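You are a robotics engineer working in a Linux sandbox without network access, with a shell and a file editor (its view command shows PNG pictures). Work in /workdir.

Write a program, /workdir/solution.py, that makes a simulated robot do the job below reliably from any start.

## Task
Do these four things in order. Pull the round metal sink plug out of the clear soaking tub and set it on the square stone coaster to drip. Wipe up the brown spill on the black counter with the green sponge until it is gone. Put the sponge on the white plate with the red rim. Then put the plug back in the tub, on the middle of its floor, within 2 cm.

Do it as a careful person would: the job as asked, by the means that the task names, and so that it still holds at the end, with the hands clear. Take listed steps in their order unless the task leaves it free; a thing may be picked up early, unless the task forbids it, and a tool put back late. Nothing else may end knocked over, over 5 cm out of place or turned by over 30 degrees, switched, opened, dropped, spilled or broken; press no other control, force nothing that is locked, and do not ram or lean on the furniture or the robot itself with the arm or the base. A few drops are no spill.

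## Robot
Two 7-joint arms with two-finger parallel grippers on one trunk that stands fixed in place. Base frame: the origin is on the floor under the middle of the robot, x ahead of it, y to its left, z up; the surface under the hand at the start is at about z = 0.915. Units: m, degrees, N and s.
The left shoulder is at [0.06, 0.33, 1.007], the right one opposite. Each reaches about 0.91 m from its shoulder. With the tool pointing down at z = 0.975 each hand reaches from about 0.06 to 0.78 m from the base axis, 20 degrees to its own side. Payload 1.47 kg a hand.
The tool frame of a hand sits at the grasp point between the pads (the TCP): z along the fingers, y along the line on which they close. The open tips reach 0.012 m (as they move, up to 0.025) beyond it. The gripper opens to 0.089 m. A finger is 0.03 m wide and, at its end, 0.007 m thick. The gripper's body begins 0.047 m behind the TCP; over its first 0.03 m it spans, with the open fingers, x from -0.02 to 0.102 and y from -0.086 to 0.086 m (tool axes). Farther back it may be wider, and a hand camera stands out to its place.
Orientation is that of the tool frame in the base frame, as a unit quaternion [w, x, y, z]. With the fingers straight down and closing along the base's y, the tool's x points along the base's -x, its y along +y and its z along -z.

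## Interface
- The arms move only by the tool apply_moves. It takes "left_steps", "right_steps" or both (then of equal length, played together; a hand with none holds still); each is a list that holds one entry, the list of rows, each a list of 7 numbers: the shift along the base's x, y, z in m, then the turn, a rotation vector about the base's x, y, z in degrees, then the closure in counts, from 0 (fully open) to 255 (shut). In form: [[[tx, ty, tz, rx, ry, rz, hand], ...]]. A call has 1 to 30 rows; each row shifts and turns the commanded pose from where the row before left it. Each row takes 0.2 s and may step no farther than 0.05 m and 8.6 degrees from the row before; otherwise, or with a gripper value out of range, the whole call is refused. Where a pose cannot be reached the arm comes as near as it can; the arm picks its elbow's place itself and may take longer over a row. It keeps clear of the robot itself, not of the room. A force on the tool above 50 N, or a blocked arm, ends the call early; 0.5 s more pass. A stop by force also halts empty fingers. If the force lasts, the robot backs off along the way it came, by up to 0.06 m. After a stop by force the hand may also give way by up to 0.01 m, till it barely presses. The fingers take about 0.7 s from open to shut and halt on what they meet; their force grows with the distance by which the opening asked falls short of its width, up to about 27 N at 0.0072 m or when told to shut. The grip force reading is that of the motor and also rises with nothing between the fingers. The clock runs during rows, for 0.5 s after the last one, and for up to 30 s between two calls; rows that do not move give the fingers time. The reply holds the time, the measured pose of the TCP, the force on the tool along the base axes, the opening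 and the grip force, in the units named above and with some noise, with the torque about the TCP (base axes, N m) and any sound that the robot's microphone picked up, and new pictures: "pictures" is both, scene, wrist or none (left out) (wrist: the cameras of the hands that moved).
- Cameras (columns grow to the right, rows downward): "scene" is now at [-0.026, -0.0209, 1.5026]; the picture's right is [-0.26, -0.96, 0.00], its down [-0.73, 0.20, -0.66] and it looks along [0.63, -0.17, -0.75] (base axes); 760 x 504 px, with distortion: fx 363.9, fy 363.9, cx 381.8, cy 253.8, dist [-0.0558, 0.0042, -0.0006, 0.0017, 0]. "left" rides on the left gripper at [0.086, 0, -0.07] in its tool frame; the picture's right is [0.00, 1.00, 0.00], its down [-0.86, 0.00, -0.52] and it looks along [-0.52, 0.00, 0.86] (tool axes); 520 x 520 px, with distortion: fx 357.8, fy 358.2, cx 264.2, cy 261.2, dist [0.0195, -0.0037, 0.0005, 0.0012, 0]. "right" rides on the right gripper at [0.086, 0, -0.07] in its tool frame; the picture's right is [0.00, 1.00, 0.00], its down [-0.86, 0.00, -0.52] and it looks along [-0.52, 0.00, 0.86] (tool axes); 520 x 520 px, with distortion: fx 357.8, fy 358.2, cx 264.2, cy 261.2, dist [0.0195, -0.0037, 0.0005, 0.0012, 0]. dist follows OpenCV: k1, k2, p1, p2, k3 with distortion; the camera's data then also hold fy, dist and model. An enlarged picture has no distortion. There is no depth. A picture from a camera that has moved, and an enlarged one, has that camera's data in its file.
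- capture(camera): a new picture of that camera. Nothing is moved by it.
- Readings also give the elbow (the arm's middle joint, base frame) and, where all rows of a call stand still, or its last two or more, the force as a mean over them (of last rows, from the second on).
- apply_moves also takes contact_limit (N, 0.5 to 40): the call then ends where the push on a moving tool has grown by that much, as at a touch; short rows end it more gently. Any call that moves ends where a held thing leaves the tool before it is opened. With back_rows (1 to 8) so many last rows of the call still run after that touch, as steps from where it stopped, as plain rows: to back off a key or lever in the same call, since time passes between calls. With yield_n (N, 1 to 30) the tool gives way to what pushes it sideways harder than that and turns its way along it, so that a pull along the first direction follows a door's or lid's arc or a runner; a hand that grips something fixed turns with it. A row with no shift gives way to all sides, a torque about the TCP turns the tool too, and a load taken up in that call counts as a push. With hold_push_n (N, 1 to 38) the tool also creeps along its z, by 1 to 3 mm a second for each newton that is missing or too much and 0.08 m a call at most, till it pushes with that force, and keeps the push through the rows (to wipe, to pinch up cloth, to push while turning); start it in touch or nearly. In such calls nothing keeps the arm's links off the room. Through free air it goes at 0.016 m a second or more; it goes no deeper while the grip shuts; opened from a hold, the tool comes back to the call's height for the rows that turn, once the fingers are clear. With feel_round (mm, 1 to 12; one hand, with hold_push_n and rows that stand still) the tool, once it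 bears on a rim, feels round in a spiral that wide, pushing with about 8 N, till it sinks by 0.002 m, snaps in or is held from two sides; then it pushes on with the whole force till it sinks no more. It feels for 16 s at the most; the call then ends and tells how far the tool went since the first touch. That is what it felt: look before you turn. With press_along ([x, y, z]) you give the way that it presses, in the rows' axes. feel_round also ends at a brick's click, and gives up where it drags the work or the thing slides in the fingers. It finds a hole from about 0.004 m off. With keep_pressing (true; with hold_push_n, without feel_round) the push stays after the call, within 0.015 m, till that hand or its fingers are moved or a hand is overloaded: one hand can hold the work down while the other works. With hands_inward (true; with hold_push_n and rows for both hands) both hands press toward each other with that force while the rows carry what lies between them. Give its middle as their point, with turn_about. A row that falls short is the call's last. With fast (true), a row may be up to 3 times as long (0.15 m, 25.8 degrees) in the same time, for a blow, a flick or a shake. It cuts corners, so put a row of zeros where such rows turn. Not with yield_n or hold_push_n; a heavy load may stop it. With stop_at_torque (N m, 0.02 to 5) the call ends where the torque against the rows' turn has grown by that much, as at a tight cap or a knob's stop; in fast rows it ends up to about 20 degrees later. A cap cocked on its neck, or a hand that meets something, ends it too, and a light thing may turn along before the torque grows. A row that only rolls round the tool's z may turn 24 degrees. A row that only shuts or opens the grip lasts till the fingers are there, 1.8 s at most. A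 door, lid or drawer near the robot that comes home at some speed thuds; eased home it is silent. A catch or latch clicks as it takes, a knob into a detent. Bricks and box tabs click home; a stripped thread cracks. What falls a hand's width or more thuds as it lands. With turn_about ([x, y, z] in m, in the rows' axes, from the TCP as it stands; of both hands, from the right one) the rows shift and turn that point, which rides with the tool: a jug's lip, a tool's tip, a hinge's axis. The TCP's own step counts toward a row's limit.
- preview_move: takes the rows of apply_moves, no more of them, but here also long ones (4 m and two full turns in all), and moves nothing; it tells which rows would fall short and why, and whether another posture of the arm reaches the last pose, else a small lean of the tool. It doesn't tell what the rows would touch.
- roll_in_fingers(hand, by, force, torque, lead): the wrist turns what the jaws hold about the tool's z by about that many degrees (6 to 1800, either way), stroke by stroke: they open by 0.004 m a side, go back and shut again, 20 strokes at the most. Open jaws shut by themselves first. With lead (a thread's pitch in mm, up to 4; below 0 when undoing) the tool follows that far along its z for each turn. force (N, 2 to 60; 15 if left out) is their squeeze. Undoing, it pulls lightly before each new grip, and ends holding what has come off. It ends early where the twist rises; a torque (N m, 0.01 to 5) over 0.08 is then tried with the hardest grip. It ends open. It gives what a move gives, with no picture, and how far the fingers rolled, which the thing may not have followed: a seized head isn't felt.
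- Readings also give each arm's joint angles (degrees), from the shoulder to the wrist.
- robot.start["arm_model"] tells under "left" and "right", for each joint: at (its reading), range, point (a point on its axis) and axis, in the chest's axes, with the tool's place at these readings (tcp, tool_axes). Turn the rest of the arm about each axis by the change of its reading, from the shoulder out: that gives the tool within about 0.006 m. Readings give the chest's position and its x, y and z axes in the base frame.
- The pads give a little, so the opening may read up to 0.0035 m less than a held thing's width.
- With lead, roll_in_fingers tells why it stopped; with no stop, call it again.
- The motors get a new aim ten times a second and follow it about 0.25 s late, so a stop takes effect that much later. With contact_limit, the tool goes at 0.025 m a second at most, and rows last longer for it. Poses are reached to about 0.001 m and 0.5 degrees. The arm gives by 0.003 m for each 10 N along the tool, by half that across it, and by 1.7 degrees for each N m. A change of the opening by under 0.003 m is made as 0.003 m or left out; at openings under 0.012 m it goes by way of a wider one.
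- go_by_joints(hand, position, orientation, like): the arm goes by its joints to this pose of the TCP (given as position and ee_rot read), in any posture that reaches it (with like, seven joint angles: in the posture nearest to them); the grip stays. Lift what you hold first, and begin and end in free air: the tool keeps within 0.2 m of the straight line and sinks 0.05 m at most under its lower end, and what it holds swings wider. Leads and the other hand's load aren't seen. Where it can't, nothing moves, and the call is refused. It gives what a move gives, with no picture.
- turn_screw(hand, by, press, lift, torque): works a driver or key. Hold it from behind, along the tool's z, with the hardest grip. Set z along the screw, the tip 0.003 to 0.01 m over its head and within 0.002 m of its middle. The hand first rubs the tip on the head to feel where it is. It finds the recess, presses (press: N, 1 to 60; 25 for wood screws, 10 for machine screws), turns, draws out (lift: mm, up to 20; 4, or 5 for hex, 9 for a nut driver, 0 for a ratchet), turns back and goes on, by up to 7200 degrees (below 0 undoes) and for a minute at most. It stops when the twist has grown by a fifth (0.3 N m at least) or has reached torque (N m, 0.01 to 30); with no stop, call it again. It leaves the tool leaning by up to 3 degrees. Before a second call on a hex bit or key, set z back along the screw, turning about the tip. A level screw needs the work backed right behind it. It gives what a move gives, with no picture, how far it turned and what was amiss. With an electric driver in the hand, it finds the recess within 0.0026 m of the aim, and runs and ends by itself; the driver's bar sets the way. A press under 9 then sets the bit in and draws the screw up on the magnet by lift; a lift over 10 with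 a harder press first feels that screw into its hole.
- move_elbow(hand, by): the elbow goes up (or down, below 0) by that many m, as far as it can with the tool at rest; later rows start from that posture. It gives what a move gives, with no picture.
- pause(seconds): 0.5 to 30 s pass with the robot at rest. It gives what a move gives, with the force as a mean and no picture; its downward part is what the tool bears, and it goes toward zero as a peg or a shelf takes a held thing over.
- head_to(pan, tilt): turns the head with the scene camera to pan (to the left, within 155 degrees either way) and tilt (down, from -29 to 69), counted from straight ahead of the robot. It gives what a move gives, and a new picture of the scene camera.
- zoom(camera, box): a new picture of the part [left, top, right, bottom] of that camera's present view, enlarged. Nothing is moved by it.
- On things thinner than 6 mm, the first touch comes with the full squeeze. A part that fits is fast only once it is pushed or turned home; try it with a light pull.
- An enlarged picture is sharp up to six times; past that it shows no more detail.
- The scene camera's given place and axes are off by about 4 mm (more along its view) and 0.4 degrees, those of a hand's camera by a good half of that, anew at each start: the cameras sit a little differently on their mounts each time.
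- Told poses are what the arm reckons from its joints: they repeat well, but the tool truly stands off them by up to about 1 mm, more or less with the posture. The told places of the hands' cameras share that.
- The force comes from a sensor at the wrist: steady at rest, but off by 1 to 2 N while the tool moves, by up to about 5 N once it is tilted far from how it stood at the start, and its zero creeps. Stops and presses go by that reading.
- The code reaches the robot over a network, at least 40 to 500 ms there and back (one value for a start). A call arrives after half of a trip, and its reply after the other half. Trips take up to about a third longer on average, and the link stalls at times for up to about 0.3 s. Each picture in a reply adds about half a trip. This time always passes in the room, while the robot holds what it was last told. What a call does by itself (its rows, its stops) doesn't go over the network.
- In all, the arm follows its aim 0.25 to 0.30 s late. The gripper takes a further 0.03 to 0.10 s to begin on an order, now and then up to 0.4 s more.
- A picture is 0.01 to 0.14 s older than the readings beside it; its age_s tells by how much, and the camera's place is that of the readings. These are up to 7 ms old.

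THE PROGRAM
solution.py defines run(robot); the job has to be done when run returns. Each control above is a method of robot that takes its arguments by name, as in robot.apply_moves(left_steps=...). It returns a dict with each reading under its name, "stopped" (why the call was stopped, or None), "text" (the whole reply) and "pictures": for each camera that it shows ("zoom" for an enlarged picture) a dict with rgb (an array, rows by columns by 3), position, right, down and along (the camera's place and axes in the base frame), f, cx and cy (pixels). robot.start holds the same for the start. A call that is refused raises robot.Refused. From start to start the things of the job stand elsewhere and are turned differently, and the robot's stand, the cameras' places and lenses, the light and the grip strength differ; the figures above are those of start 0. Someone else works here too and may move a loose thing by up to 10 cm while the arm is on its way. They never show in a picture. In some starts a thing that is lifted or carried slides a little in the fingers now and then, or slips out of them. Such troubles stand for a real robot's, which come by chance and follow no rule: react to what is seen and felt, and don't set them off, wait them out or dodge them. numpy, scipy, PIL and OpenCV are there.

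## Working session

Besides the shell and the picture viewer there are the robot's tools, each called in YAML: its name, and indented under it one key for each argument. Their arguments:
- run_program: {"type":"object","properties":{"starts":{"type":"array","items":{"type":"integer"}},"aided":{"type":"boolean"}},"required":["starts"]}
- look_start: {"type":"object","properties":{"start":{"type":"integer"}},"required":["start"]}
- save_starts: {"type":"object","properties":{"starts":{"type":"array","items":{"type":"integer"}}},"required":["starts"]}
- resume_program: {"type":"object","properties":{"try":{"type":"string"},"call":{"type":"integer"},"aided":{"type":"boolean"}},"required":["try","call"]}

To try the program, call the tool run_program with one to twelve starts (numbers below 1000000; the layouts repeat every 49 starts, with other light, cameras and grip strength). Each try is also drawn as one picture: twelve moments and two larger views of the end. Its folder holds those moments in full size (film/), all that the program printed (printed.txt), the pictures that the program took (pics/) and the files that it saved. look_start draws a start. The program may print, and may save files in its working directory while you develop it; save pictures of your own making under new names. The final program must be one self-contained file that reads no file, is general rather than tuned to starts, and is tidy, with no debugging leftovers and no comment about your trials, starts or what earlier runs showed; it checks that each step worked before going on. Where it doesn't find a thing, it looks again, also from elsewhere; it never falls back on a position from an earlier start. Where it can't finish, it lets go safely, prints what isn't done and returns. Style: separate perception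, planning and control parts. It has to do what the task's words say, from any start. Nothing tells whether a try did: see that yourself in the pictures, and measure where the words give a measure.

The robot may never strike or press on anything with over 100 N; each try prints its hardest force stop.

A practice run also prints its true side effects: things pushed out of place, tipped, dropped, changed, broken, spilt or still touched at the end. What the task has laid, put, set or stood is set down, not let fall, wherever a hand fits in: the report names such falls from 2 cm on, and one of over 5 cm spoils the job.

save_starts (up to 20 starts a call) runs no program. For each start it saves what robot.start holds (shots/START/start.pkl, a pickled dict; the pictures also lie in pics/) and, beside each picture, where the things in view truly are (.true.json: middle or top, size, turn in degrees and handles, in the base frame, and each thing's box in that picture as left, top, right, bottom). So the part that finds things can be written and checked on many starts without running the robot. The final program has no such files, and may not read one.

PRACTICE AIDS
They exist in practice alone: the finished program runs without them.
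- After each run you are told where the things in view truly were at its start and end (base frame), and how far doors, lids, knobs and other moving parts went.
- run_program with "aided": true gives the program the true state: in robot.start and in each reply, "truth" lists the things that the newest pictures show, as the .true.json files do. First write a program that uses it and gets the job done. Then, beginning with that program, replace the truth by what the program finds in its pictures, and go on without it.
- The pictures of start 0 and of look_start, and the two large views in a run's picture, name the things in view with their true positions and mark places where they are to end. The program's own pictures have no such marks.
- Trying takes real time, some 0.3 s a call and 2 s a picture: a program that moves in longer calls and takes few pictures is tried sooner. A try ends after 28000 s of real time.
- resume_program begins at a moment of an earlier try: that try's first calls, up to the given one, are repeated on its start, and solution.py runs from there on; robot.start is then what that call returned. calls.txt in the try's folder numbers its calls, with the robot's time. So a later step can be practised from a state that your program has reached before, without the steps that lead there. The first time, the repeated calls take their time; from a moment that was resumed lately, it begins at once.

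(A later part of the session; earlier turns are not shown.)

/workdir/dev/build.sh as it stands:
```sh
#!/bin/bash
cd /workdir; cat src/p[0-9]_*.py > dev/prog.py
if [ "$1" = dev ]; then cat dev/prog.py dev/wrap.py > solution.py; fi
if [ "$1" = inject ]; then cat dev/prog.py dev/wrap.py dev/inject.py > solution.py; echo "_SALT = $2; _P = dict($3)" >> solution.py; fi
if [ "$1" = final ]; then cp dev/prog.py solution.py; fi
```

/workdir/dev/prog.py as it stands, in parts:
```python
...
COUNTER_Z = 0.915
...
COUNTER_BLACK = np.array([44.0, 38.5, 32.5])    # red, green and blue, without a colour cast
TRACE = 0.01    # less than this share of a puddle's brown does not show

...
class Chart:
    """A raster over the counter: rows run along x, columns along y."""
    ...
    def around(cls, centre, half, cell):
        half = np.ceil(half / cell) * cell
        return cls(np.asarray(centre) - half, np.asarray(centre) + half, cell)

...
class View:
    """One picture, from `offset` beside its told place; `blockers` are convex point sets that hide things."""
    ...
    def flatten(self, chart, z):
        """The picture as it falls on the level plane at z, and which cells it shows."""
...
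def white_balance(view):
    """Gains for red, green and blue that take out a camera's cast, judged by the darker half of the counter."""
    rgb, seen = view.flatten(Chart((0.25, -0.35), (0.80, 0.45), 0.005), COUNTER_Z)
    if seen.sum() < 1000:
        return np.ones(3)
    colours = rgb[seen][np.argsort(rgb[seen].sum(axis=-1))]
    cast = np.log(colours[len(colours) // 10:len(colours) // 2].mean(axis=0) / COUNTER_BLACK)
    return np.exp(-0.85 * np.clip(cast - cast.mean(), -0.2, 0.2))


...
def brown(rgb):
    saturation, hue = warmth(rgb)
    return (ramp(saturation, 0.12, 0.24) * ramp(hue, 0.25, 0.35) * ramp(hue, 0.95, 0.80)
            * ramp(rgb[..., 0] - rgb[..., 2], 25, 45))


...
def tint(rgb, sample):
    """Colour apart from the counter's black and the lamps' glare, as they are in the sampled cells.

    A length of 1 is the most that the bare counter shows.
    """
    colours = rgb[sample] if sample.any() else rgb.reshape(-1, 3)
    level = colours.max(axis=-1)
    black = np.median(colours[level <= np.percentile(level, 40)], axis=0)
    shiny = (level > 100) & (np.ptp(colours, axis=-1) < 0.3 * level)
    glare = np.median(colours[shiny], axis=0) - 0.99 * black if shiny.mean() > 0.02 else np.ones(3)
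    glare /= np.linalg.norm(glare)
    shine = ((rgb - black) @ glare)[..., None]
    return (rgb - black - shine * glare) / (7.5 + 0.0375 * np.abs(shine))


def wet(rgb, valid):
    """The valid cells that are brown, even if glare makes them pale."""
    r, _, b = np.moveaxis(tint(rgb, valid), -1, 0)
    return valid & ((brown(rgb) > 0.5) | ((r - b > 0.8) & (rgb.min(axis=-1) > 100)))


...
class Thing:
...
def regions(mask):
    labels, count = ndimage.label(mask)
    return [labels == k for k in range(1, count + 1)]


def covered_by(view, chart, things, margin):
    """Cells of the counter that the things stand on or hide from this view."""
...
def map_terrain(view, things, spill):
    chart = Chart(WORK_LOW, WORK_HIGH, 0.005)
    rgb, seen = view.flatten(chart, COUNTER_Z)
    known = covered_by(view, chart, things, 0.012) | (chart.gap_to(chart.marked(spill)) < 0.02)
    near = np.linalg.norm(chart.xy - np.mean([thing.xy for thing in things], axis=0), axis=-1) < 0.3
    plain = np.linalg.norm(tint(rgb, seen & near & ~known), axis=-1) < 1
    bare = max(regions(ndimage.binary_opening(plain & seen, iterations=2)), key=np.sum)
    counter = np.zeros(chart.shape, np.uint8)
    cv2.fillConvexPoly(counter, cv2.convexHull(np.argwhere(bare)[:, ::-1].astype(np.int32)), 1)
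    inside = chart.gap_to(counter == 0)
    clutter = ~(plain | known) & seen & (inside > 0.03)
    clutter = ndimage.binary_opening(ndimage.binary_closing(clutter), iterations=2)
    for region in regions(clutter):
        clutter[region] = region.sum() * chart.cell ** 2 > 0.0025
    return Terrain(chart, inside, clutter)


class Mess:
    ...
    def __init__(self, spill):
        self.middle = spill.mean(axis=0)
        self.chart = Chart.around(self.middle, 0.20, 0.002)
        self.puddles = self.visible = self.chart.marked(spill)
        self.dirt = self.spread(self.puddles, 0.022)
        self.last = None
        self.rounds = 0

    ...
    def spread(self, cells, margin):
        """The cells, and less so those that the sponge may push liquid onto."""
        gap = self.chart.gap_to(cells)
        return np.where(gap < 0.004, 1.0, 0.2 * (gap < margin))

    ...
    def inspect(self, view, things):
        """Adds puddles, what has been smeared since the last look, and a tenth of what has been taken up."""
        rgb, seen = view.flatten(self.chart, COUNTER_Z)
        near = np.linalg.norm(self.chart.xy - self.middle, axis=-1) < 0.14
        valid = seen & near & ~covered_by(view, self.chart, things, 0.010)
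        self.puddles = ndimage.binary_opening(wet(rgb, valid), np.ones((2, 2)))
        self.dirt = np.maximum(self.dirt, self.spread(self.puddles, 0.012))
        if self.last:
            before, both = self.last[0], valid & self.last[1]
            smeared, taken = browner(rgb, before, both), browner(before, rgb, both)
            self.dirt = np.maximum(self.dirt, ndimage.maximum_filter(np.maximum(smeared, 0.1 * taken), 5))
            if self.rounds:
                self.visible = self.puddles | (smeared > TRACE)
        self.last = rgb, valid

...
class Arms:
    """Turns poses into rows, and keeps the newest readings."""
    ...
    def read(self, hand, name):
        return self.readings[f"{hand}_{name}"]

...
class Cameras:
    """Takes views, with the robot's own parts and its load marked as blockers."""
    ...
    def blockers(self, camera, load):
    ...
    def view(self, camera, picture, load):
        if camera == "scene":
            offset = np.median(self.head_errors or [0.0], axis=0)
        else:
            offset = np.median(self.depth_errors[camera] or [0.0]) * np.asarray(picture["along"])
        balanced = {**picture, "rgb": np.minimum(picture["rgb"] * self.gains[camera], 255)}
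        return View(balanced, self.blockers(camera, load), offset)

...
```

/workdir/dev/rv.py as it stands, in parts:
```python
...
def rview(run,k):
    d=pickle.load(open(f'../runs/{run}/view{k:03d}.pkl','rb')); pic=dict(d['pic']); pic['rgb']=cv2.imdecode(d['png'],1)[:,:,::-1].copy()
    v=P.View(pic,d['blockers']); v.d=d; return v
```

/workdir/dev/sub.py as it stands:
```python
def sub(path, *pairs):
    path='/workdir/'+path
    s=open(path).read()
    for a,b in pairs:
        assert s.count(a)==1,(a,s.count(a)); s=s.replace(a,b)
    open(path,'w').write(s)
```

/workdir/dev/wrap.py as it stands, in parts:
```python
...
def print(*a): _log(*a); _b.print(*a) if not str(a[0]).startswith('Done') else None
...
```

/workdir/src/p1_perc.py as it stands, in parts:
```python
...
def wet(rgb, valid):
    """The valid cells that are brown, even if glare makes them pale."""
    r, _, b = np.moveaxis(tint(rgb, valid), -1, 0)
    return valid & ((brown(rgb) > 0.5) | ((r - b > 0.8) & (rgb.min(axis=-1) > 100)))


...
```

View /workdir/dev/m1.png

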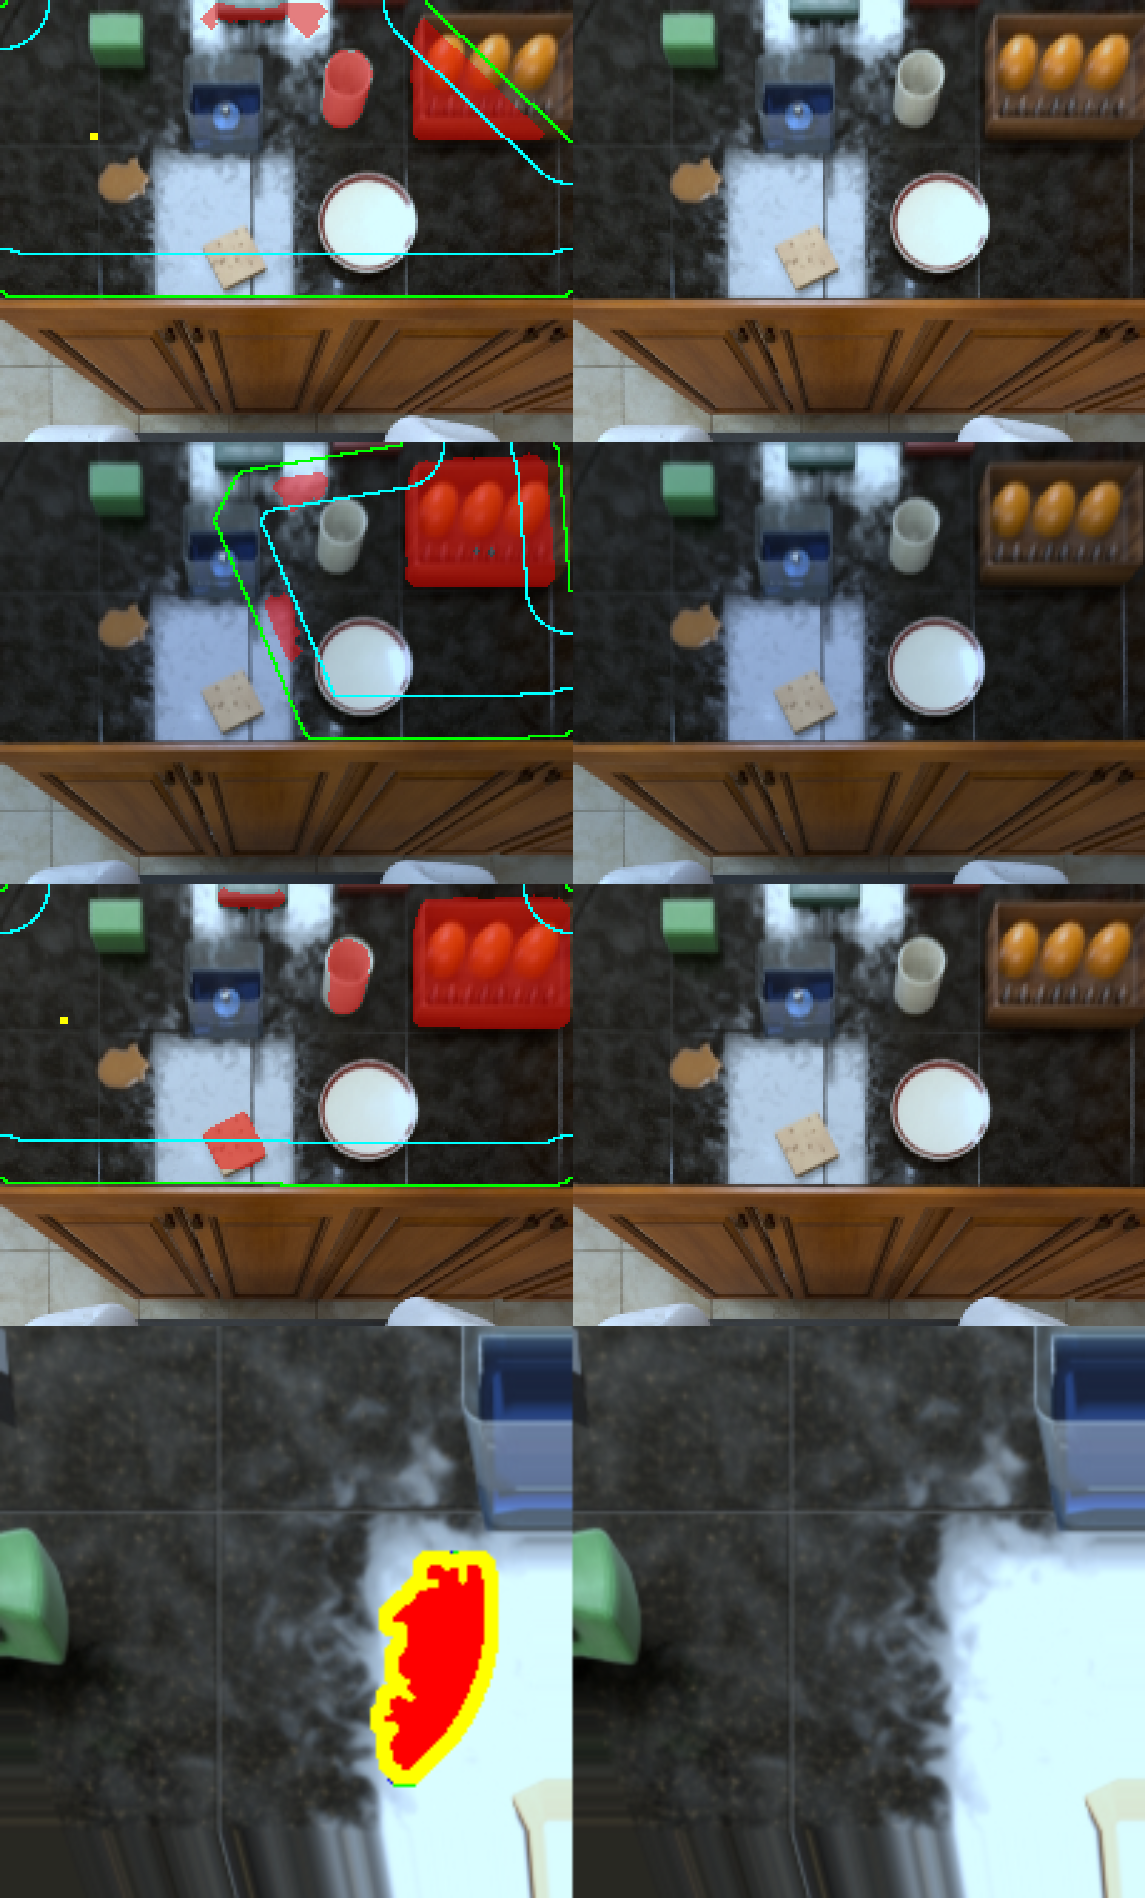

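```bash
cd /workdir/dev; ls ../shots | wc -l; cat > t_wb.py <<'E'
import glob,json,os,pickle,sys
import numpy as np, cv2
import prog as P
class R: pass
def load(d):
    pics={}
    for c in ('scene','left','right'):
        j=json.load(open(f'{d}/pics/000_{c}.json')); j['rgb']=cv2.imread(f'{d}/pics/000_{c}.png')[:,:,::-1]; pics[c]=j
    return pics
out=[]
for d in sorted(glob.glob('../shots/*'),key=lambda d:int(d.split('/')[-1])):
    st=pickle.load(open(d+'/start.pkl','rb')); r=R(); r.start=st
    cams=P.Cameras(r,P.Arms(r)); sp=None
    for f in glob.glob(d+'/pics/*.true.json'):
        for t in json.load(open(f))['things']:
            if 'sponge' in t['name']: sp=t['centre']
    for c,p in st['pictures'].items():
        v=P.View(p,cams.blockers(c,None)); ch=P.Chart((0.15,-0.5),(0.95,0.5),0.005); rgb,seen=v.flatten(ch,P.COUNTER_Z)
        out.append((int(d.split('/')[-1]),c,sp,rgb.astype(np.float16),seen,cams.gains[c]))
pickle.dump(out,open('wb.pkl','wb')); print(len(out))
E
python t_wb.py; cat > t_wb2.py <<'E'
import pickle,numpy as np,prog as P,cv2
D=pickle.load(open('wb.pkl','rb')); ch=P.Chart((0.15,-0.5),(0.95,0.5),0.005); X,Y=ch.xy[...,0],ch.xy[...,1]
SP={}
for s,c,sp,*_ in D:
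    if sp: SP[s%49]=sp
def ref(rgb,m):
    if m.sum()<300: return None
    c=rgb[m][np.argsort(rgb[m].sum(-1))]; k=np.log(c[len(c)//10:len(c)//2].mean(0)/P.COUNTER_BLACK); return k-k.mean()
def new(rgb,seen):
    m=seen&(X>=0.25)&(X<=0.80)&(Y>=-0.35)&(Y<=0.45)
    m&=(rgb.max(-1)<100)&(np.ptp(rgb,axis=-1)<0.55*rgb.max(-1))
    if m.sum()<500: return np.zeros(3)
    c=rgb[m][np.argsort(rgb[m].sum(-1))]; k=np.median(np.log((c[len(c)//10:len(c)*7//10]+0.5)/P.COUNTER_BLACK),0); return k-k.mean()
if __name__=='__main__':
  for cam in ('scene','left','right'):
    rows=[]
    for s,c,sp,rgb,seen,g in D:
        if c!=cam: continue
        rgb=rgb.astype(np.float32); sx=SP[s%49][0]
        r=ref(rgb,seen&(X>sx-0.47)&(X<sx)&(Y>-0.3)&(Y<0.45)); n=new(rgb,seen); o=-np.log(g)/0.85
        rows.append((sx,s,np.nan if r is None else r[0]-r[2],o[0]-o[2],n[0]-n[2],np.nan if r is None else r[1],o[1],n[1]))
    rows=np.array(rows); print(cam)
    for sx in sorted(set(rows[:,0].round(2))):
        m=rows[:,0].round(2)==sx; q=rows[m]
        print('  x',sx,'n',m.sum(),'ref %.2f+-%.2f'%(np.nanmean(q[:,2]),np.nanstd(q[:,2])),'old-ref %.2f max %.2f'%(np.nanmean(q[:,3]-q[:,2]),np.nanmax(abs(q[:,3]-q[:,2]))),'new-ref %.2f max %.2f'%(np.nanmean(q[:,4]-q[:,2]),np.nanmax(abs(q[:,4]-q[:,2]))),'noref',np.isnan(q[:,2]).sum(),'new range',q[:,4].min().round(2),q[:,4].max().round(2))
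E
python t_wb2.py 2>&1 | grep -v Warn
```

```text
30
90
scene
  x 0.68 n 13 ref -0.01+-0.06 old-ref -0.01 max 0.05 new-ref 0.02 max 0.06 noref 0 new range -0.05 0.12
  x 0.73 n 10 ref -0.03+-0.09 old-ref 0.01 max 0.04 new-ref 0.04 max 0.07 noref 0 new range -0.14 0.15
  x 0.78 n 6 ref -0.05+-0.07 old-ref 0.07 max 0.13 new-ref 0.05 max 0.08 noref 0 new range -0.08 0.11
  x 0.83 n 1 ref -0.01+-0.00 old-ref 0.32 max 0.32 new-ref 0.07 max 0.07 noref 0 new range 0.06 0.06
left
  x 0.68 n 13 ref -0.03+-0.12 old-ref -0.02 max 0.03 new-ref 0.01 max 0.08 noref 0 new range -0.24 0.2
  x 0.73 n 10 ref 0.04+-0.07 old-ref -0.01 max 0.04 new-ref 0.00 max 0.02 noref 0 new range -0.07 0.14
  x 0.78 n 6 ref -0.00+-0.07 old-ref -0.00 max 0.01 new-ref 0.01 max 0.02 noref 0 new range -0.07 0.11
  x 0.83 n 1 ref 0.11+-0.00 old-ref 0.00 max 0.00 new-ref 0.03 max 0.03 noref 0 new range 0.13 0.13
right
  x 0.68 n 13 ref -0.01+-0.07 old-ref -0.00 max 0.10 new-ref 0.02 max 0.06 noref 0 new range -0.15 0.14
  x 0.73 n 10 ref 0.01+-0.11 old-ref 0.01 max 0.04 new-ref 0.03 max 0.08 noref 0 new range -0.16 0.23
  x 0.78 n 6 ref -0.04+-0.11 old-ref 0.02 max 0.04 new-ref 0.06 max 0.12 noref 0 new range -0.06 0.19
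  x 0.83 n 1 ref -0.07+-0.00 old-ref 0.09 max 0.09 new-ref 0.09 max 0.09 noref 0 new range 0.02 0.02
```

save_starts:
  starts: [33,82,131,180,229,278,71,120,169,218]

```text
shots/33: start.pkl, pics/000_scene.true.json, pics/000_right.true.json, pics/000_left.true.json
shots/82: start.pkl, pics/000_scene.true.json, pics/000_right.true.json, pics/000_left.true.json
shots/131: start.pkl, pics/000_scene.true.json, pics/000_right.true.json, pics/000_left.true.json
shots/180: start.pkl, pics/000_scene.true.json, pics/000_right.true.json, pics/000_left.true.json
shots/229: start.pkl, pics/000_scene.true.json, pics/000_right.true.json, pics/000_left.true.json
shots/278: start.pkl, pics/000_scene.true.json, pics/000_right.true.json, pics/000_left.true.json
shots/71: start.pkl, pics/000_scene.true.json, pics/000_right.true.json, pics/000_left.true.json
shots/120: start.pkl, pics/000_scene.true.json, pics/000_right.true.json, pics/000_left.true.json
shots/169: start.pkl, pics/000_scene.true.json, pics/000_right.true.json, pics/000_left.true.json
shots/218: start.pkl, pics/000_scene.true.json, pics/000_right.true.json, pics/000_left.true.json
```

```bash
cd /workdir/dev; python t_wb.py; python t_wb2.py 2>&1 | grep -v Warn; cat > t_wb3.py <<'E'
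from t_wb2 import *
import warnings; warnings.simplefilter('ignore')
def est(rgb,seen,sat,lev,x0,x1,lo,hi,med):
    m=seen&(X>=x0)&(X<=x1)&(Y>=-0.35)&(Y<=0.45)
    m&=(rgb.max(-1)<lev)&(np.ptp(rgb,axis=-1)<sat*rgb.max(-1))
    if m.sum()<500: return None
    c=rgb[m][np.argsort(rgb[m].sum(-1))]; c=c[int(len(c)*lo):int(len(c)*hi)]
    k=np.log((np.median(c,0) if med else c.mean(0))/P.COUNTER_BLACK); return k-k.mean()
for par in [(0.55,100,0.25,0.8,0.1,0.7,1),(0.55,100,0.25,0.8,0.1,0.7,0),(0.55,100,0.25,0.8,0,1,1),(0.5,100,0.25,0.8,0,1,1),(0.5,100,0.25,0.8,0.1,0.7,0),(0.5,100,0.3,0.85,0.1,0.8,0),(0.5,90,0.25,0.8,0.1,0.9,0)]:
    print(par)
    for cam in ('scene','left','right'):
        rows=[]
        for s,c,sp,rgb,seen,g in D:
            if c!=cam: continue
            rgb=rgb.astype(np.float32); sx=SP[s%49][0]
            r=ref(rgb,seen&(X>sx-0.47)&(X<sx)&(Y>-0.3)&(Y<0.45)); n=est(rgb,seen,*par)
            rows.append((sx,np.nan if r is None else r[0]-r[2],np.nan if n is None else n[0]-n[2]))
        rows=np.array(rows); print('   %5s'%cam,' | '.join('%.2f: %+.2f(%.2f) sd %.2f none %d'%(sx,np.nanmean((e:=(q:=rows[rows[:,0].round(2)==sx])[:,2]-q[:,1])),np.nanmax(abs(e)),np.nanstd(q[:,2]),np.isnan(q[:,2]).sum()) for sx in sorted(set(rows[:,0].round(2)))))
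E
python t_wb3.py
```

```text
120
scene
  x 0.68 n 13 ref -0.01+-0.06 old-ref -0.01 max 0.05 new-ref 0.02 max 0.06 noref 0 new range -0.05 0.12
  x 0.73 n 10 ref -0.03+-0.09 old-ref 0.01 max 0.04 new-ref 0.04 max 0.07 noref 0 new range -0.14 0.15
  x 0.78 n 6 ref -0.05+-0.07 old-ref 0.07 max 0.13 new-ref 0.05 max 0.08 noref 0 new range -0.08 0.11
  x 0.83 n 5 ref -0.06+-0.08 old-ref 0.29 max 0.34 new-ref 0.07 max 0.08 noref 0 new range -0.11 0.06
  x 0.88 n 6 ref -0.15+-0.09 old-ref 0.53 max 0.63 new-ref 0.14 max 0.18 noref 0 new range -0.13 0.1
left
  x 0.68 n 13 ref -0.03+-0.12 old-ref -0.02 max 0.03 new-ref 0.01 max 0.08 noref 0 new range -0.24 0.2
  x 0.73 n 10 ref 0.04+-0.07 old-ref -0.01 max 0.04 new-ref 0.00 max 0.02 noref 0 new range -0.07 0.14
  x 0.78 n 6 ref -0.00+-0.07 old-ref -0.00 max 0.01 new-ref 0.01 max 0.02 noref 0 new range -0.07 0.11
  x 0.83 n 5 ref 0.04+-0.08 old-ref -0.00 max 0.00 new-ref 0.02 max 0.03 noref 0 new range -0.07 0.16
  x 0.88 n 6 ref -0.06+-0.07 old-ref 0.17 max 0.20 new-ref 0.08 max 0.10 noref 0 new range -0.09 0.13
right
  x 0.68 n 13 ref -0.01+-0.07 old-ref -0.00 max 0.10 new-ref 0.02 max 0.06 noref 0 new range -0.15 0.14
  x 0.73 n 10 ref 0.01+-0.11 old-ref 0.01 max 0.04 new-ref 0.03 max 0.08 noref 0 new range -0.16 0.23
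  x 0.78 n 6 ref -0.04+-0.11 old-ref 0.02 max 0.04 new-ref 0.06 max 0.12 noref 0 new range -0.06 0.19
  x 0.83 n 5 ref -0.07+-0.06 old-ref 0.09 max 0.14 new-ref 0.08 max 0.09 noref 0 new range -0.07 0.07
  x 0.88 n 6 ref -0.07+-0.09 old-ref 0.21 max 0.26 new-ref 0.15 max 0.16 noref 0 new range -0.04 0.21
(0.55, 100, 0.25, 0.8, 0.1, 0.7, 1)
   scene 0.68: +0.02(0.06) sd 0.05 none 0 | 0.73: +0.04(0.08) sd 0.09 none 0 | 0.78: +0.06(0.08) sd 0.07 none 0 | 0.83: +0.07(0.09) sd 0.07 none 0 | 0.88: +0.14(0.18) sd 0.08 none 0
    left 0.68: +0.01(0.08) sd 0.11 none 0 | 0.73: +0.01(0.03) sd 0.07 none 0 | 0.78: +0.01(0.03) sd 0.06 none 0 | 0.83: +0.02(0.03) sd 0.08 none 0 | 0.88: +0.09(0.10) sd 0.07 none 0
   right 0.68: +0.03(0.07) sd 0.07 none 0 | 0.73: +0.04(0.09) sd 0.11 none 0 | 0.78: +0.07(0.12) sd 0.09 none 0 | 0.83: +0.08(0.09) sd 0.06 none 0 | 0.88: +0.15(0.17) sd 0.10 none 0
(0.55, 100, 0.25, 0.8, 0.1, 0.7, 0)
   scene 0.68: +0.01(0.06) sd 0.05 none 0 | 0.73: +0.03(0.06) sd 0.09 none 0 | 0.78: +0.05(0.07) sd 0.07 none 0 | 0.83: +0.07(0.08) sd 0.07 none 0 | 0.88: +0.12(0.17) sd 0.07 none 0
    left 0.68: -0.00(0.07) sd 0.11 none 0 | 0.73: -0.00(0.01) sd 0.07 none 0 | 0.78: +0.01(0.01) sd 0.06 none 0 | 0.83: +0.02(0.03) sd 0.08 none 0 | 0.88: +0.07(0.09) sd 0.07 none 0
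   right 0.68: +0.01(0.04) sd 0.06 none 0 | 0.73: +0.02(0.12) sd 0.11 none 0 | 0.78: +0.06(0.11) sd 0.08 none 0 | 0.83: +0.07(0.09) sd 0.06 none 0 | 0.88: +0.12(0.14) sd 0.09 none 0
(0.55, 100, 0.25, 0.8, 0, 1, 1)
   scene 0.68: -0.01(0.04) sd 0.05 none 0 | 0.73: +0.02(0.04) sd 0.09 none 0 | 0.78: +0.03(0.06) sd 0.07 none 0 | 0.83: +0.05(0.06) sd 0.07 none 0 | 0.88: +0.11(0.16) sd 0.07 none 0
    left 0.68: -0.01(0.06) sd 0.11 none 0 | 0.73: -0.02(0.03) sd 0.07 none 0 | 0.78: -0.02(0.04) sd 0.06 none 0 | 0.83: -0.00(0.01) sd 0.08 none 0 | 0.88: +0.06(0.07) sd 0.07 none 0
   right 0.68: -0.00(0.05) sd 0.06 none 0 | 0.73: +0.01(0.08) sd 0.11 none 0 | 0.78: +0.04(0.09) sd 0.09 none 0 | 0.83: +0.05(0.08) sd 0.06 none 0 | 0.88: +0.12(0.13) sd 0.09 none 0
(0.5, 100, 0.25, 0.8, 0, 1, 1)
   scene 0.68: -0.00(0.04) sd 0.05 none 0 | 0.73: +0.02(0.04) sd 0.09 none 0 | 0.78: +0.03(0.06) sd 0.07 none 0 | 0.83: +0.05(0.06) sd 0.07 none 0 | 0.88: +0.12(0.16) sd 0.07 none 0
    left 0.68: -0.01(0.06) sd 0.10 none 0 | 0.73: -0.02(0.03) sd 0.07 none 0 | 0.78: -0.01(0.03) sd 0.06 none 0 | 0.83: -0.00(0.01) sd 0.08 none 0 | 0.88: +0.06(0.07) sd 0.07 none 0
   right 0.68: +0.00(0.05) sd 0.06 none 0 | 0.73: +0.01(0.10) sd 0.10 none 0 | 0.78: +0.04(0.10) sd 0.08 none 0 | 0.83: +0.05(0.07) sd 0.05 none 0 | 0.88: +0.12(0.14) sd 0.09 none 0
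(0.5, 100, 0.25, 0.8, 0.1, 0.7, 0)
   scene 0.68: +0.01(0.05) sd 0.05 none 0 | 0.73: +0.04(0.07) sd 0.09 none 0 | 0.78: +0.05(0.07) sd 0.07 none 0 | 0.83: +0.07(0.08) sd 0.07 none 0 | 0.88: +0.13(0.17) sd 0.07 none 0
    left 0.68: +0.00(0.07) sd 0.11 none 0 | 0.73: +0.00(0.02) sd 0.07 none 0 | 0.78: +0.01(0.03) sd 0.06 none 0 | 0.83: +0.02(0.03) sd 0.08 none 0 | 0.88: +0.07(0.09) sd 0.07 none 0
   right 0.68: +0.02(0.06) sd 0.06 none 0 | 0.73: +0.02(0.14) sd 0.11 none 0 | 0.78: +0.06(0.12) sd 0.08 none 0 | 0.83: +0.07(0.09) sd 0.06 none 0 | 0.88: +0.12(0.14) sd 0.08 none 0
(0.5, 100, 0.3, 0.85, 0.1, 0.8, 0)
   scene 0.68: -0.01(0.04) sd 0.05 none 0 | 0.73: +0.01(0.03) sd 0.09 none 0 | 0.78: +0.03(0.05) sd 0.07 none 0 | 0.83: +0.04(0.05) sd 0.07 none 0 | 0.88: +0.09(0.11) sd 0.08 none 0
    left 0.68: -0.02(0.06) sd 0.11 none 0 | 0.73: -0.02(0.04) sd 0.07 none 0 | 0.78: -0.01(0.03) sd 0.06 none 0 | 0.83: -0.00(0.02) sd 0.08 none 0 | 0.88: +0.03(0.05) sd 0.06 none 0
   right 0.68: -0.02(0.05) sd 0.06 none 0 | 0.73: -0.02(0.25) sd 0.11 none 0 | 0.78: +0.04(0.09) sd 0.08 none 0 | 0.83: +0.05(0.07) sd 0.05 none 0 | 0.88: +0.07(0.08) sd 0.08 none 0
(0.5, 90, 0.25, 0.8, 0.1, 0.9, 0)
   scene 0.68: -0.02(0.05) sd 0.05 none 0 | 0.73: -0.00(0.04) sd 0.09 none 0 | 0.78: +0.01(0.05) sd 0.07 none 0 | 0.83: +0.03(0.04) sd 0.07 none 0 | 0.88: +0.09(0.12) sd 0.08 none 0
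    left 0.68: -0.02(0.05) sd 0.11 none 0 | 0.73: -0.02(0.03) sd 0.06 none 0 | 0.78: -0.03(0.06) sd 0.06 none 0 | 0.83: -0.02(0.03) sd 0.08 none 0 | 0.88: +0.04(0.06) sd 0.07 none 0
   right 0.68: -0.03(0.07) sd 0.06 none 0 | 0.73: -0.03(0.24) sd 0.11 none 0 | 0.78: +0.01(0.06) sd 0.09 none 0 | 0.83: +0.03(0.06) sd 0.05 none 0 | 0.88: +0.08(0.10) sd 0.08 none 0
```

```bash
cd /workdir/dev; cp prog.py prog_old.py; python - <<'E'
from sub import sub
sub('src/p0_head.py',
('''TRACE = 0.01    # less''','''CLIPPED = 245   # a brighter colour channel may be cut off
TRACE = 0.01    # less'''))
sub('src/p1_perc.py',
('''    """Gains for red, green and blue that take out a camera's cast, judged by the darker half of the counter."""
    rgb, seen = view.flatten(Chart((0.25, -0.35), (0.80, 0.45), 0.005), COUNTER_Z)
    if seen.sum() < 1000:
        return np.ones(3)
    colours = rgb[seen][np.argsort(rgb[seen].sum(axis=-1))]
    cast = np.log(colours[len(colours) // 10:len(colours) // 2].mean(axis=0) / COUNTER_BLACK)
    return np.exp(-0.85 * np.clip(cast - cast.mean(), -0.2, 0.2))
''','''    """Gains (1 or more, so that white stays white) that take out a camera's cast, judged by the counter's stone."""
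    rgb, seen = view.flatten(Chart((0.25, -0.35), (0.80, 0.45), 0.005), COUNTER_Z)
    level = rgb.max(axis=-1)
    stone = seen & (level < 100) & (np.ptp(rgb, axis=-1) < 0.55 * level)
    if stone.sum() < 500:
        return np.ones(3)
    cast = np.log(np.median(rgb[stone], axis=0) / COUNTER_BLACK)
    cast = np.clip(cast - cast.mean(), -0.15, 0.15)
    return np.exp(0.85 * (cast.max() - cast))
'''),
('''    shiny = (level > 100) & (np.ptp(colours, axis=-1) < 0.3 * level)
    glare = np.median(colours[shiny], axis=0) - 0.99 * black if shiny.mean() > 0.02 else np.ones(3)
    glare /= np.linalg.norm(glare)
''','''    shiny = (level > 100) & (level < CLIPPED) & (np.ptp(colours, axis=-1) < 0.3 * level)
    glare = np.maximum(np.median(colours[shiny], axis=0) - black, 1.0) if shiny.mean() > 0.01 else np.ones(3)
    glare /= np.linalg.norm(glare)
    uncut = black + ((rgb - black) / glare).max(axis=-1, keepdims=True) * glare
    rgb = np.where(rgb > CLIPPED, uncut, rgb)
'''),
('''    bare = max(regions(ndimage.binary_opening(plain & seen, iterations=2)), key=np.sum)
''','''    stretches = regions(ndimage.binary_opening(plain & seen, iterations=2))
    bare = np.any([stretch for stretch in stretches if (stretch & known).any()] or stretches, axis=0)
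'''),
('''        self.dirt = self.spread(self.puddles, 0.022)
''','''        self.dirt = self.spread(self.puddles, 0.022)
        self.extent = self.dirt > 0
'''),
('''        self.puddles = ndimage.binary_opening(wet(rgb, valid), np.ones((2, 2)))
''','''        credible = self.extent | (brown(rgb) > 0.5)
        self.puddles = ndimage.binary_opening(wet(rgb, valid) & credible, np.ones((2, 2)))
'''))
E
cd ..; dev/build.sh dev; cd dev; python lint.py
cat > t_pale.py <<'E'
import os; os.environ['OMP_NUM_THREADS']='1'; os.environ['OPENBLAS_NUM_THREADS']='1'
from rv import *
import prog_old as O, glob, re, multiprocessing as mp
from scipy import ndimage
cv2.setNumThreads(1)
TN={'tub': 'soak tub', 'coaster': 'travertine coaster', 'plate': 'side plate'}
VAR={'as is':((1,1,1),1.0),'bright':((1,1,1),1.3),'warm':((1.08,1,0.92),1.0),'warm br':((1.08,1,0.92),1.25),'cool':((0.92,1,1.08),1.0),'cool br':((0.92,1,1.08),1.25)}
def job(run):
    L=open(f'../runs/{run}/log.txt').read(); ks=[int(k) for k in re.findall(r'MESS v(\d+)',L)]
    if len(ks)<2: return None
    out={}
    first=rview(run,1).d['truth'].get('green sponge')
    if not first: return None
    mid=np.array(first['centre'][:2])-[0.255,0]; ch=P.Chart.around(mid,0.2,0.002); r=np.linalg.norm(ch.xy-mid,axis=-1)
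    for tag,k in (('pre',ks[0]),('post',ks[-1])):
        v=rview(run,k); T=v.d['truth']; things=[P.Thing(n,np.array((T[t].get('centre') or T[t].get('top'))[:2]),T[t]['yaw'],P.COUNTER_Z) for n,t in TN.items() if t in T]
        raw=v.rgb/np.array(v.d.get('gains',(1,1,1))); raw=np.where(v.rgb>=254,np.maximum(raw,255),raw)
        for name,(c,e) in VAR.items():
            w=P.View({**v.picture,'rgb':np.minimum(raw*c*e,255)},v.blockers); rgb,seen=w.flatten(ch,P.COUNTER_Z)
            valid=seen&(r<0.14)&~P.covered_by(w,ch,things,0.016)
            for M,mn in ((O,'old'),(P,'new')):
                m=ndimage.binary_opening(M.wet(rgb,valid),np.ones((2,2))); out[tag,name,mn]=((m&(r<0.07)).sum(),(m&(r>=0.07)).sum())
    return run,out
if __name__=='__main__':
    runs=[os.path.basename(d) for p in ('009','011','012','013','014','017') for d in sorted(glob.glob(f'../runs/{p}_*')) if os.path.exists(d+'/log.txt') and '013_start115' not in d]
    with mp.Pool(2) as p: R=[x for x in p.map(job,runs) if x]
    print(len(R))
    for name in VAR:
        for mn in ('old','new'):
            pre=np.array([o['pre',name,mn] for _,o in R]); post=np.array([o['post',name,mn] for _,o in R])
            print('%-8s %s pre in: min %d med %d | pre out>0: %d | post in>0: %d out>0: %d'%(name,mn,pre[:,0].min(),np.median(pre[:,0]),(pre[:,1]>0).sum(),(post[:,0]>0).sum(),(post[:,1]>0).sum()),[(r[4:],*map(int,o['post',name,mn])) for r,o in R if sum(o['post',name,mn])][:6])
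E
time python t_pale.py
```

```text
undefined {}
unused ['run']
odd attrs []
long [] 1435 lines
62
as is    old pre in: min 1400 med 1700 | pre out>0: 4 | post in>0: 1 out>0: 2 [('start10', 4, 0), ('start115', 0, 8), ('start166', 0, 54)]
as is    new pre in: min 1591 med 1703 | pre out>0: 3 | post in>0: 1 out>0: 1 [('start10', 4, 0), ('start115', 0, 8)]
bright   old pre in: min 894 med 1681 | pre out>0: 25 | post in>0: 22 out>0: 24 [('start0', 0, 4), ('start10', 8, 0), ('start5', 789, 831), ('start13', 840, 707), ('start15', 4, 4), ('start21', 4, 0)]
bright   new pre in: min 977 med 1666 | pre out>0: 20 | post in>0: 18 out>0: 18 [('start0', 0, 8), ('start10', 8, 0), ('start25', 6, 0), ('start5', 4, 8), ('start13', 0, 4), ('start15', 4, 8)]
warm     old pre in: min 1398 med 1797 | pre out>0: 36 | post in>0: 32 out>0: 34 [('start0', 4, 8), ('start10', 6, 0), ('start5', 1214, 4907), ('start11', 1670, 3558), ('start13', 2656, 5980), ('start15', 65, 1004)]
warm     new pre in: min 1644 med 1837 | pre out>0: 38 | post in>0: 32 out>0: 36 [('start0', 4, 8), ('start10', 6, 0), ('start5', 1214, 4907), ('start11', 1670, 3558), ('start13', 2656, 5980), ('start15', 65, 1004)]
warm br  old pre in: min 1254 med 2032 | pre out>0: 56 | post in>0: 55 out>0: 57 [('start0', 66, 129), ('start1', 623, 541), ('start10', 21, 25), ('start14', 775, 1029), ('start18', 245, 244), ('start2', 8, 28)]
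warm br  new pre in: min 1162 med 1777 | pre out>0: 54 | post in>0: 44 out>0: 53 [('start0', 66, 137), ('start1', 0, 8), ('start10', 19, 23), ('start14', 10, 12), ('start18', 0, 8), ('start2', 8, 28)]
cool     old pre in: min 1320 med 1665 | pre out>0: 8 | post in>0: 4 out>0: 9 [('start0', 0, 107), ('start1', 0, 129), ('start10', 4, 0), ('start2', 130, 833), ('start16', 0, 94), ('start53', 0, 83)]
cool     new pre in: min 1159 med 1651 | pre out>0: 2 | post in>0: 1 out>0: 1 [('start10', 4, 0), ('start52', 0, 14)]
cool br  old pre in: min 779 med 1581 | pre out>0: 9 | post in>0: 2 out>0: 13 [('start0', 0, 1537), ('start17', 0, 161), ('start18', 0, 80), ('start26', 0, 4), ('start3', 0, 19), ('start28', 0, 1286)]
cool br  new pre in: min 895 med 1619 | pre out>0: 5 | post in>0: 8 out>0: 13 [('start0', 0, 10), ('start10', 8, 0), ('start2', 0, 70), ('start25', 4, 4), ('start16', 0, 24), ('start19', 8, 8)]
real	0m23.884s
user	0m46.291s
sys	0m0.584s
```

```bash
cd /workdir/dev; python - <<'E'
from sub import sub
sub('src/p1_perc.py',
('''    return valid & ((brown(rgb) > 0.5) | ((r - b > 0.8) & (rgb.min(axis=-1) > 100)))
''','''    return valid & (r - b > 0.8) & ((brown(rgb) > 0.5) | (rgb.min(axis=-1) > 100))
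'''),
('''wet(rgb, valid) & credible, np.ones((2, 2)))''','''wet(rgb, valid) & credible, np.ones((3, 3)))'''))
sub('dev/t_pale.py',("m=ndimage.binary_opening(M.wet(rgb,valid),np.ones((2,2)));","m=ndimage.binary_opening(M.wet(rgb,valid)&(True if M is O else (r<0.07)|(P.brown(rgb)>0.5)),np.ones((2,2) if M is O else (3,3)));"),
("for mn in ('old','new'):","for mn in ('new',):"))
E
cd ..; dev/build.sh dev; cd dev; python t_pale.py
```

```text
62
as is    new pre in: min 1589 med 1701 | pre out>0: 0 | post in>0: 0 out>0: 0 []
bright   new pre in: min 877 med 1642 | pre out>0: 0 | post in>0: 0 out>0: 1 [('start115', 0, 9)]
warm     new pre in: min 1642 med 1736 | pre out>0: 2 | post in>0: 1 out>0: 0 [('start52', 316, 0)]
warm br  new pre in: min 1072 med 1706 | pre out>0: 16 | post in>0: 4 out>0: 15 [('start0', 18, 18), ('start15', 0, 18), ('start29', 0, 9), ('start63', 0, 18), ('start73', 0, 9), ('start100', 9, 9)]
cool     new pre in: min 1076 med 1650 | pre out>0: 0 | post in>0: 0 out>0: 0 []
cool br  new pre in: min 817 med 1594 | pre out>0: 0 | post in>0: 0 out>0: 0 []
```

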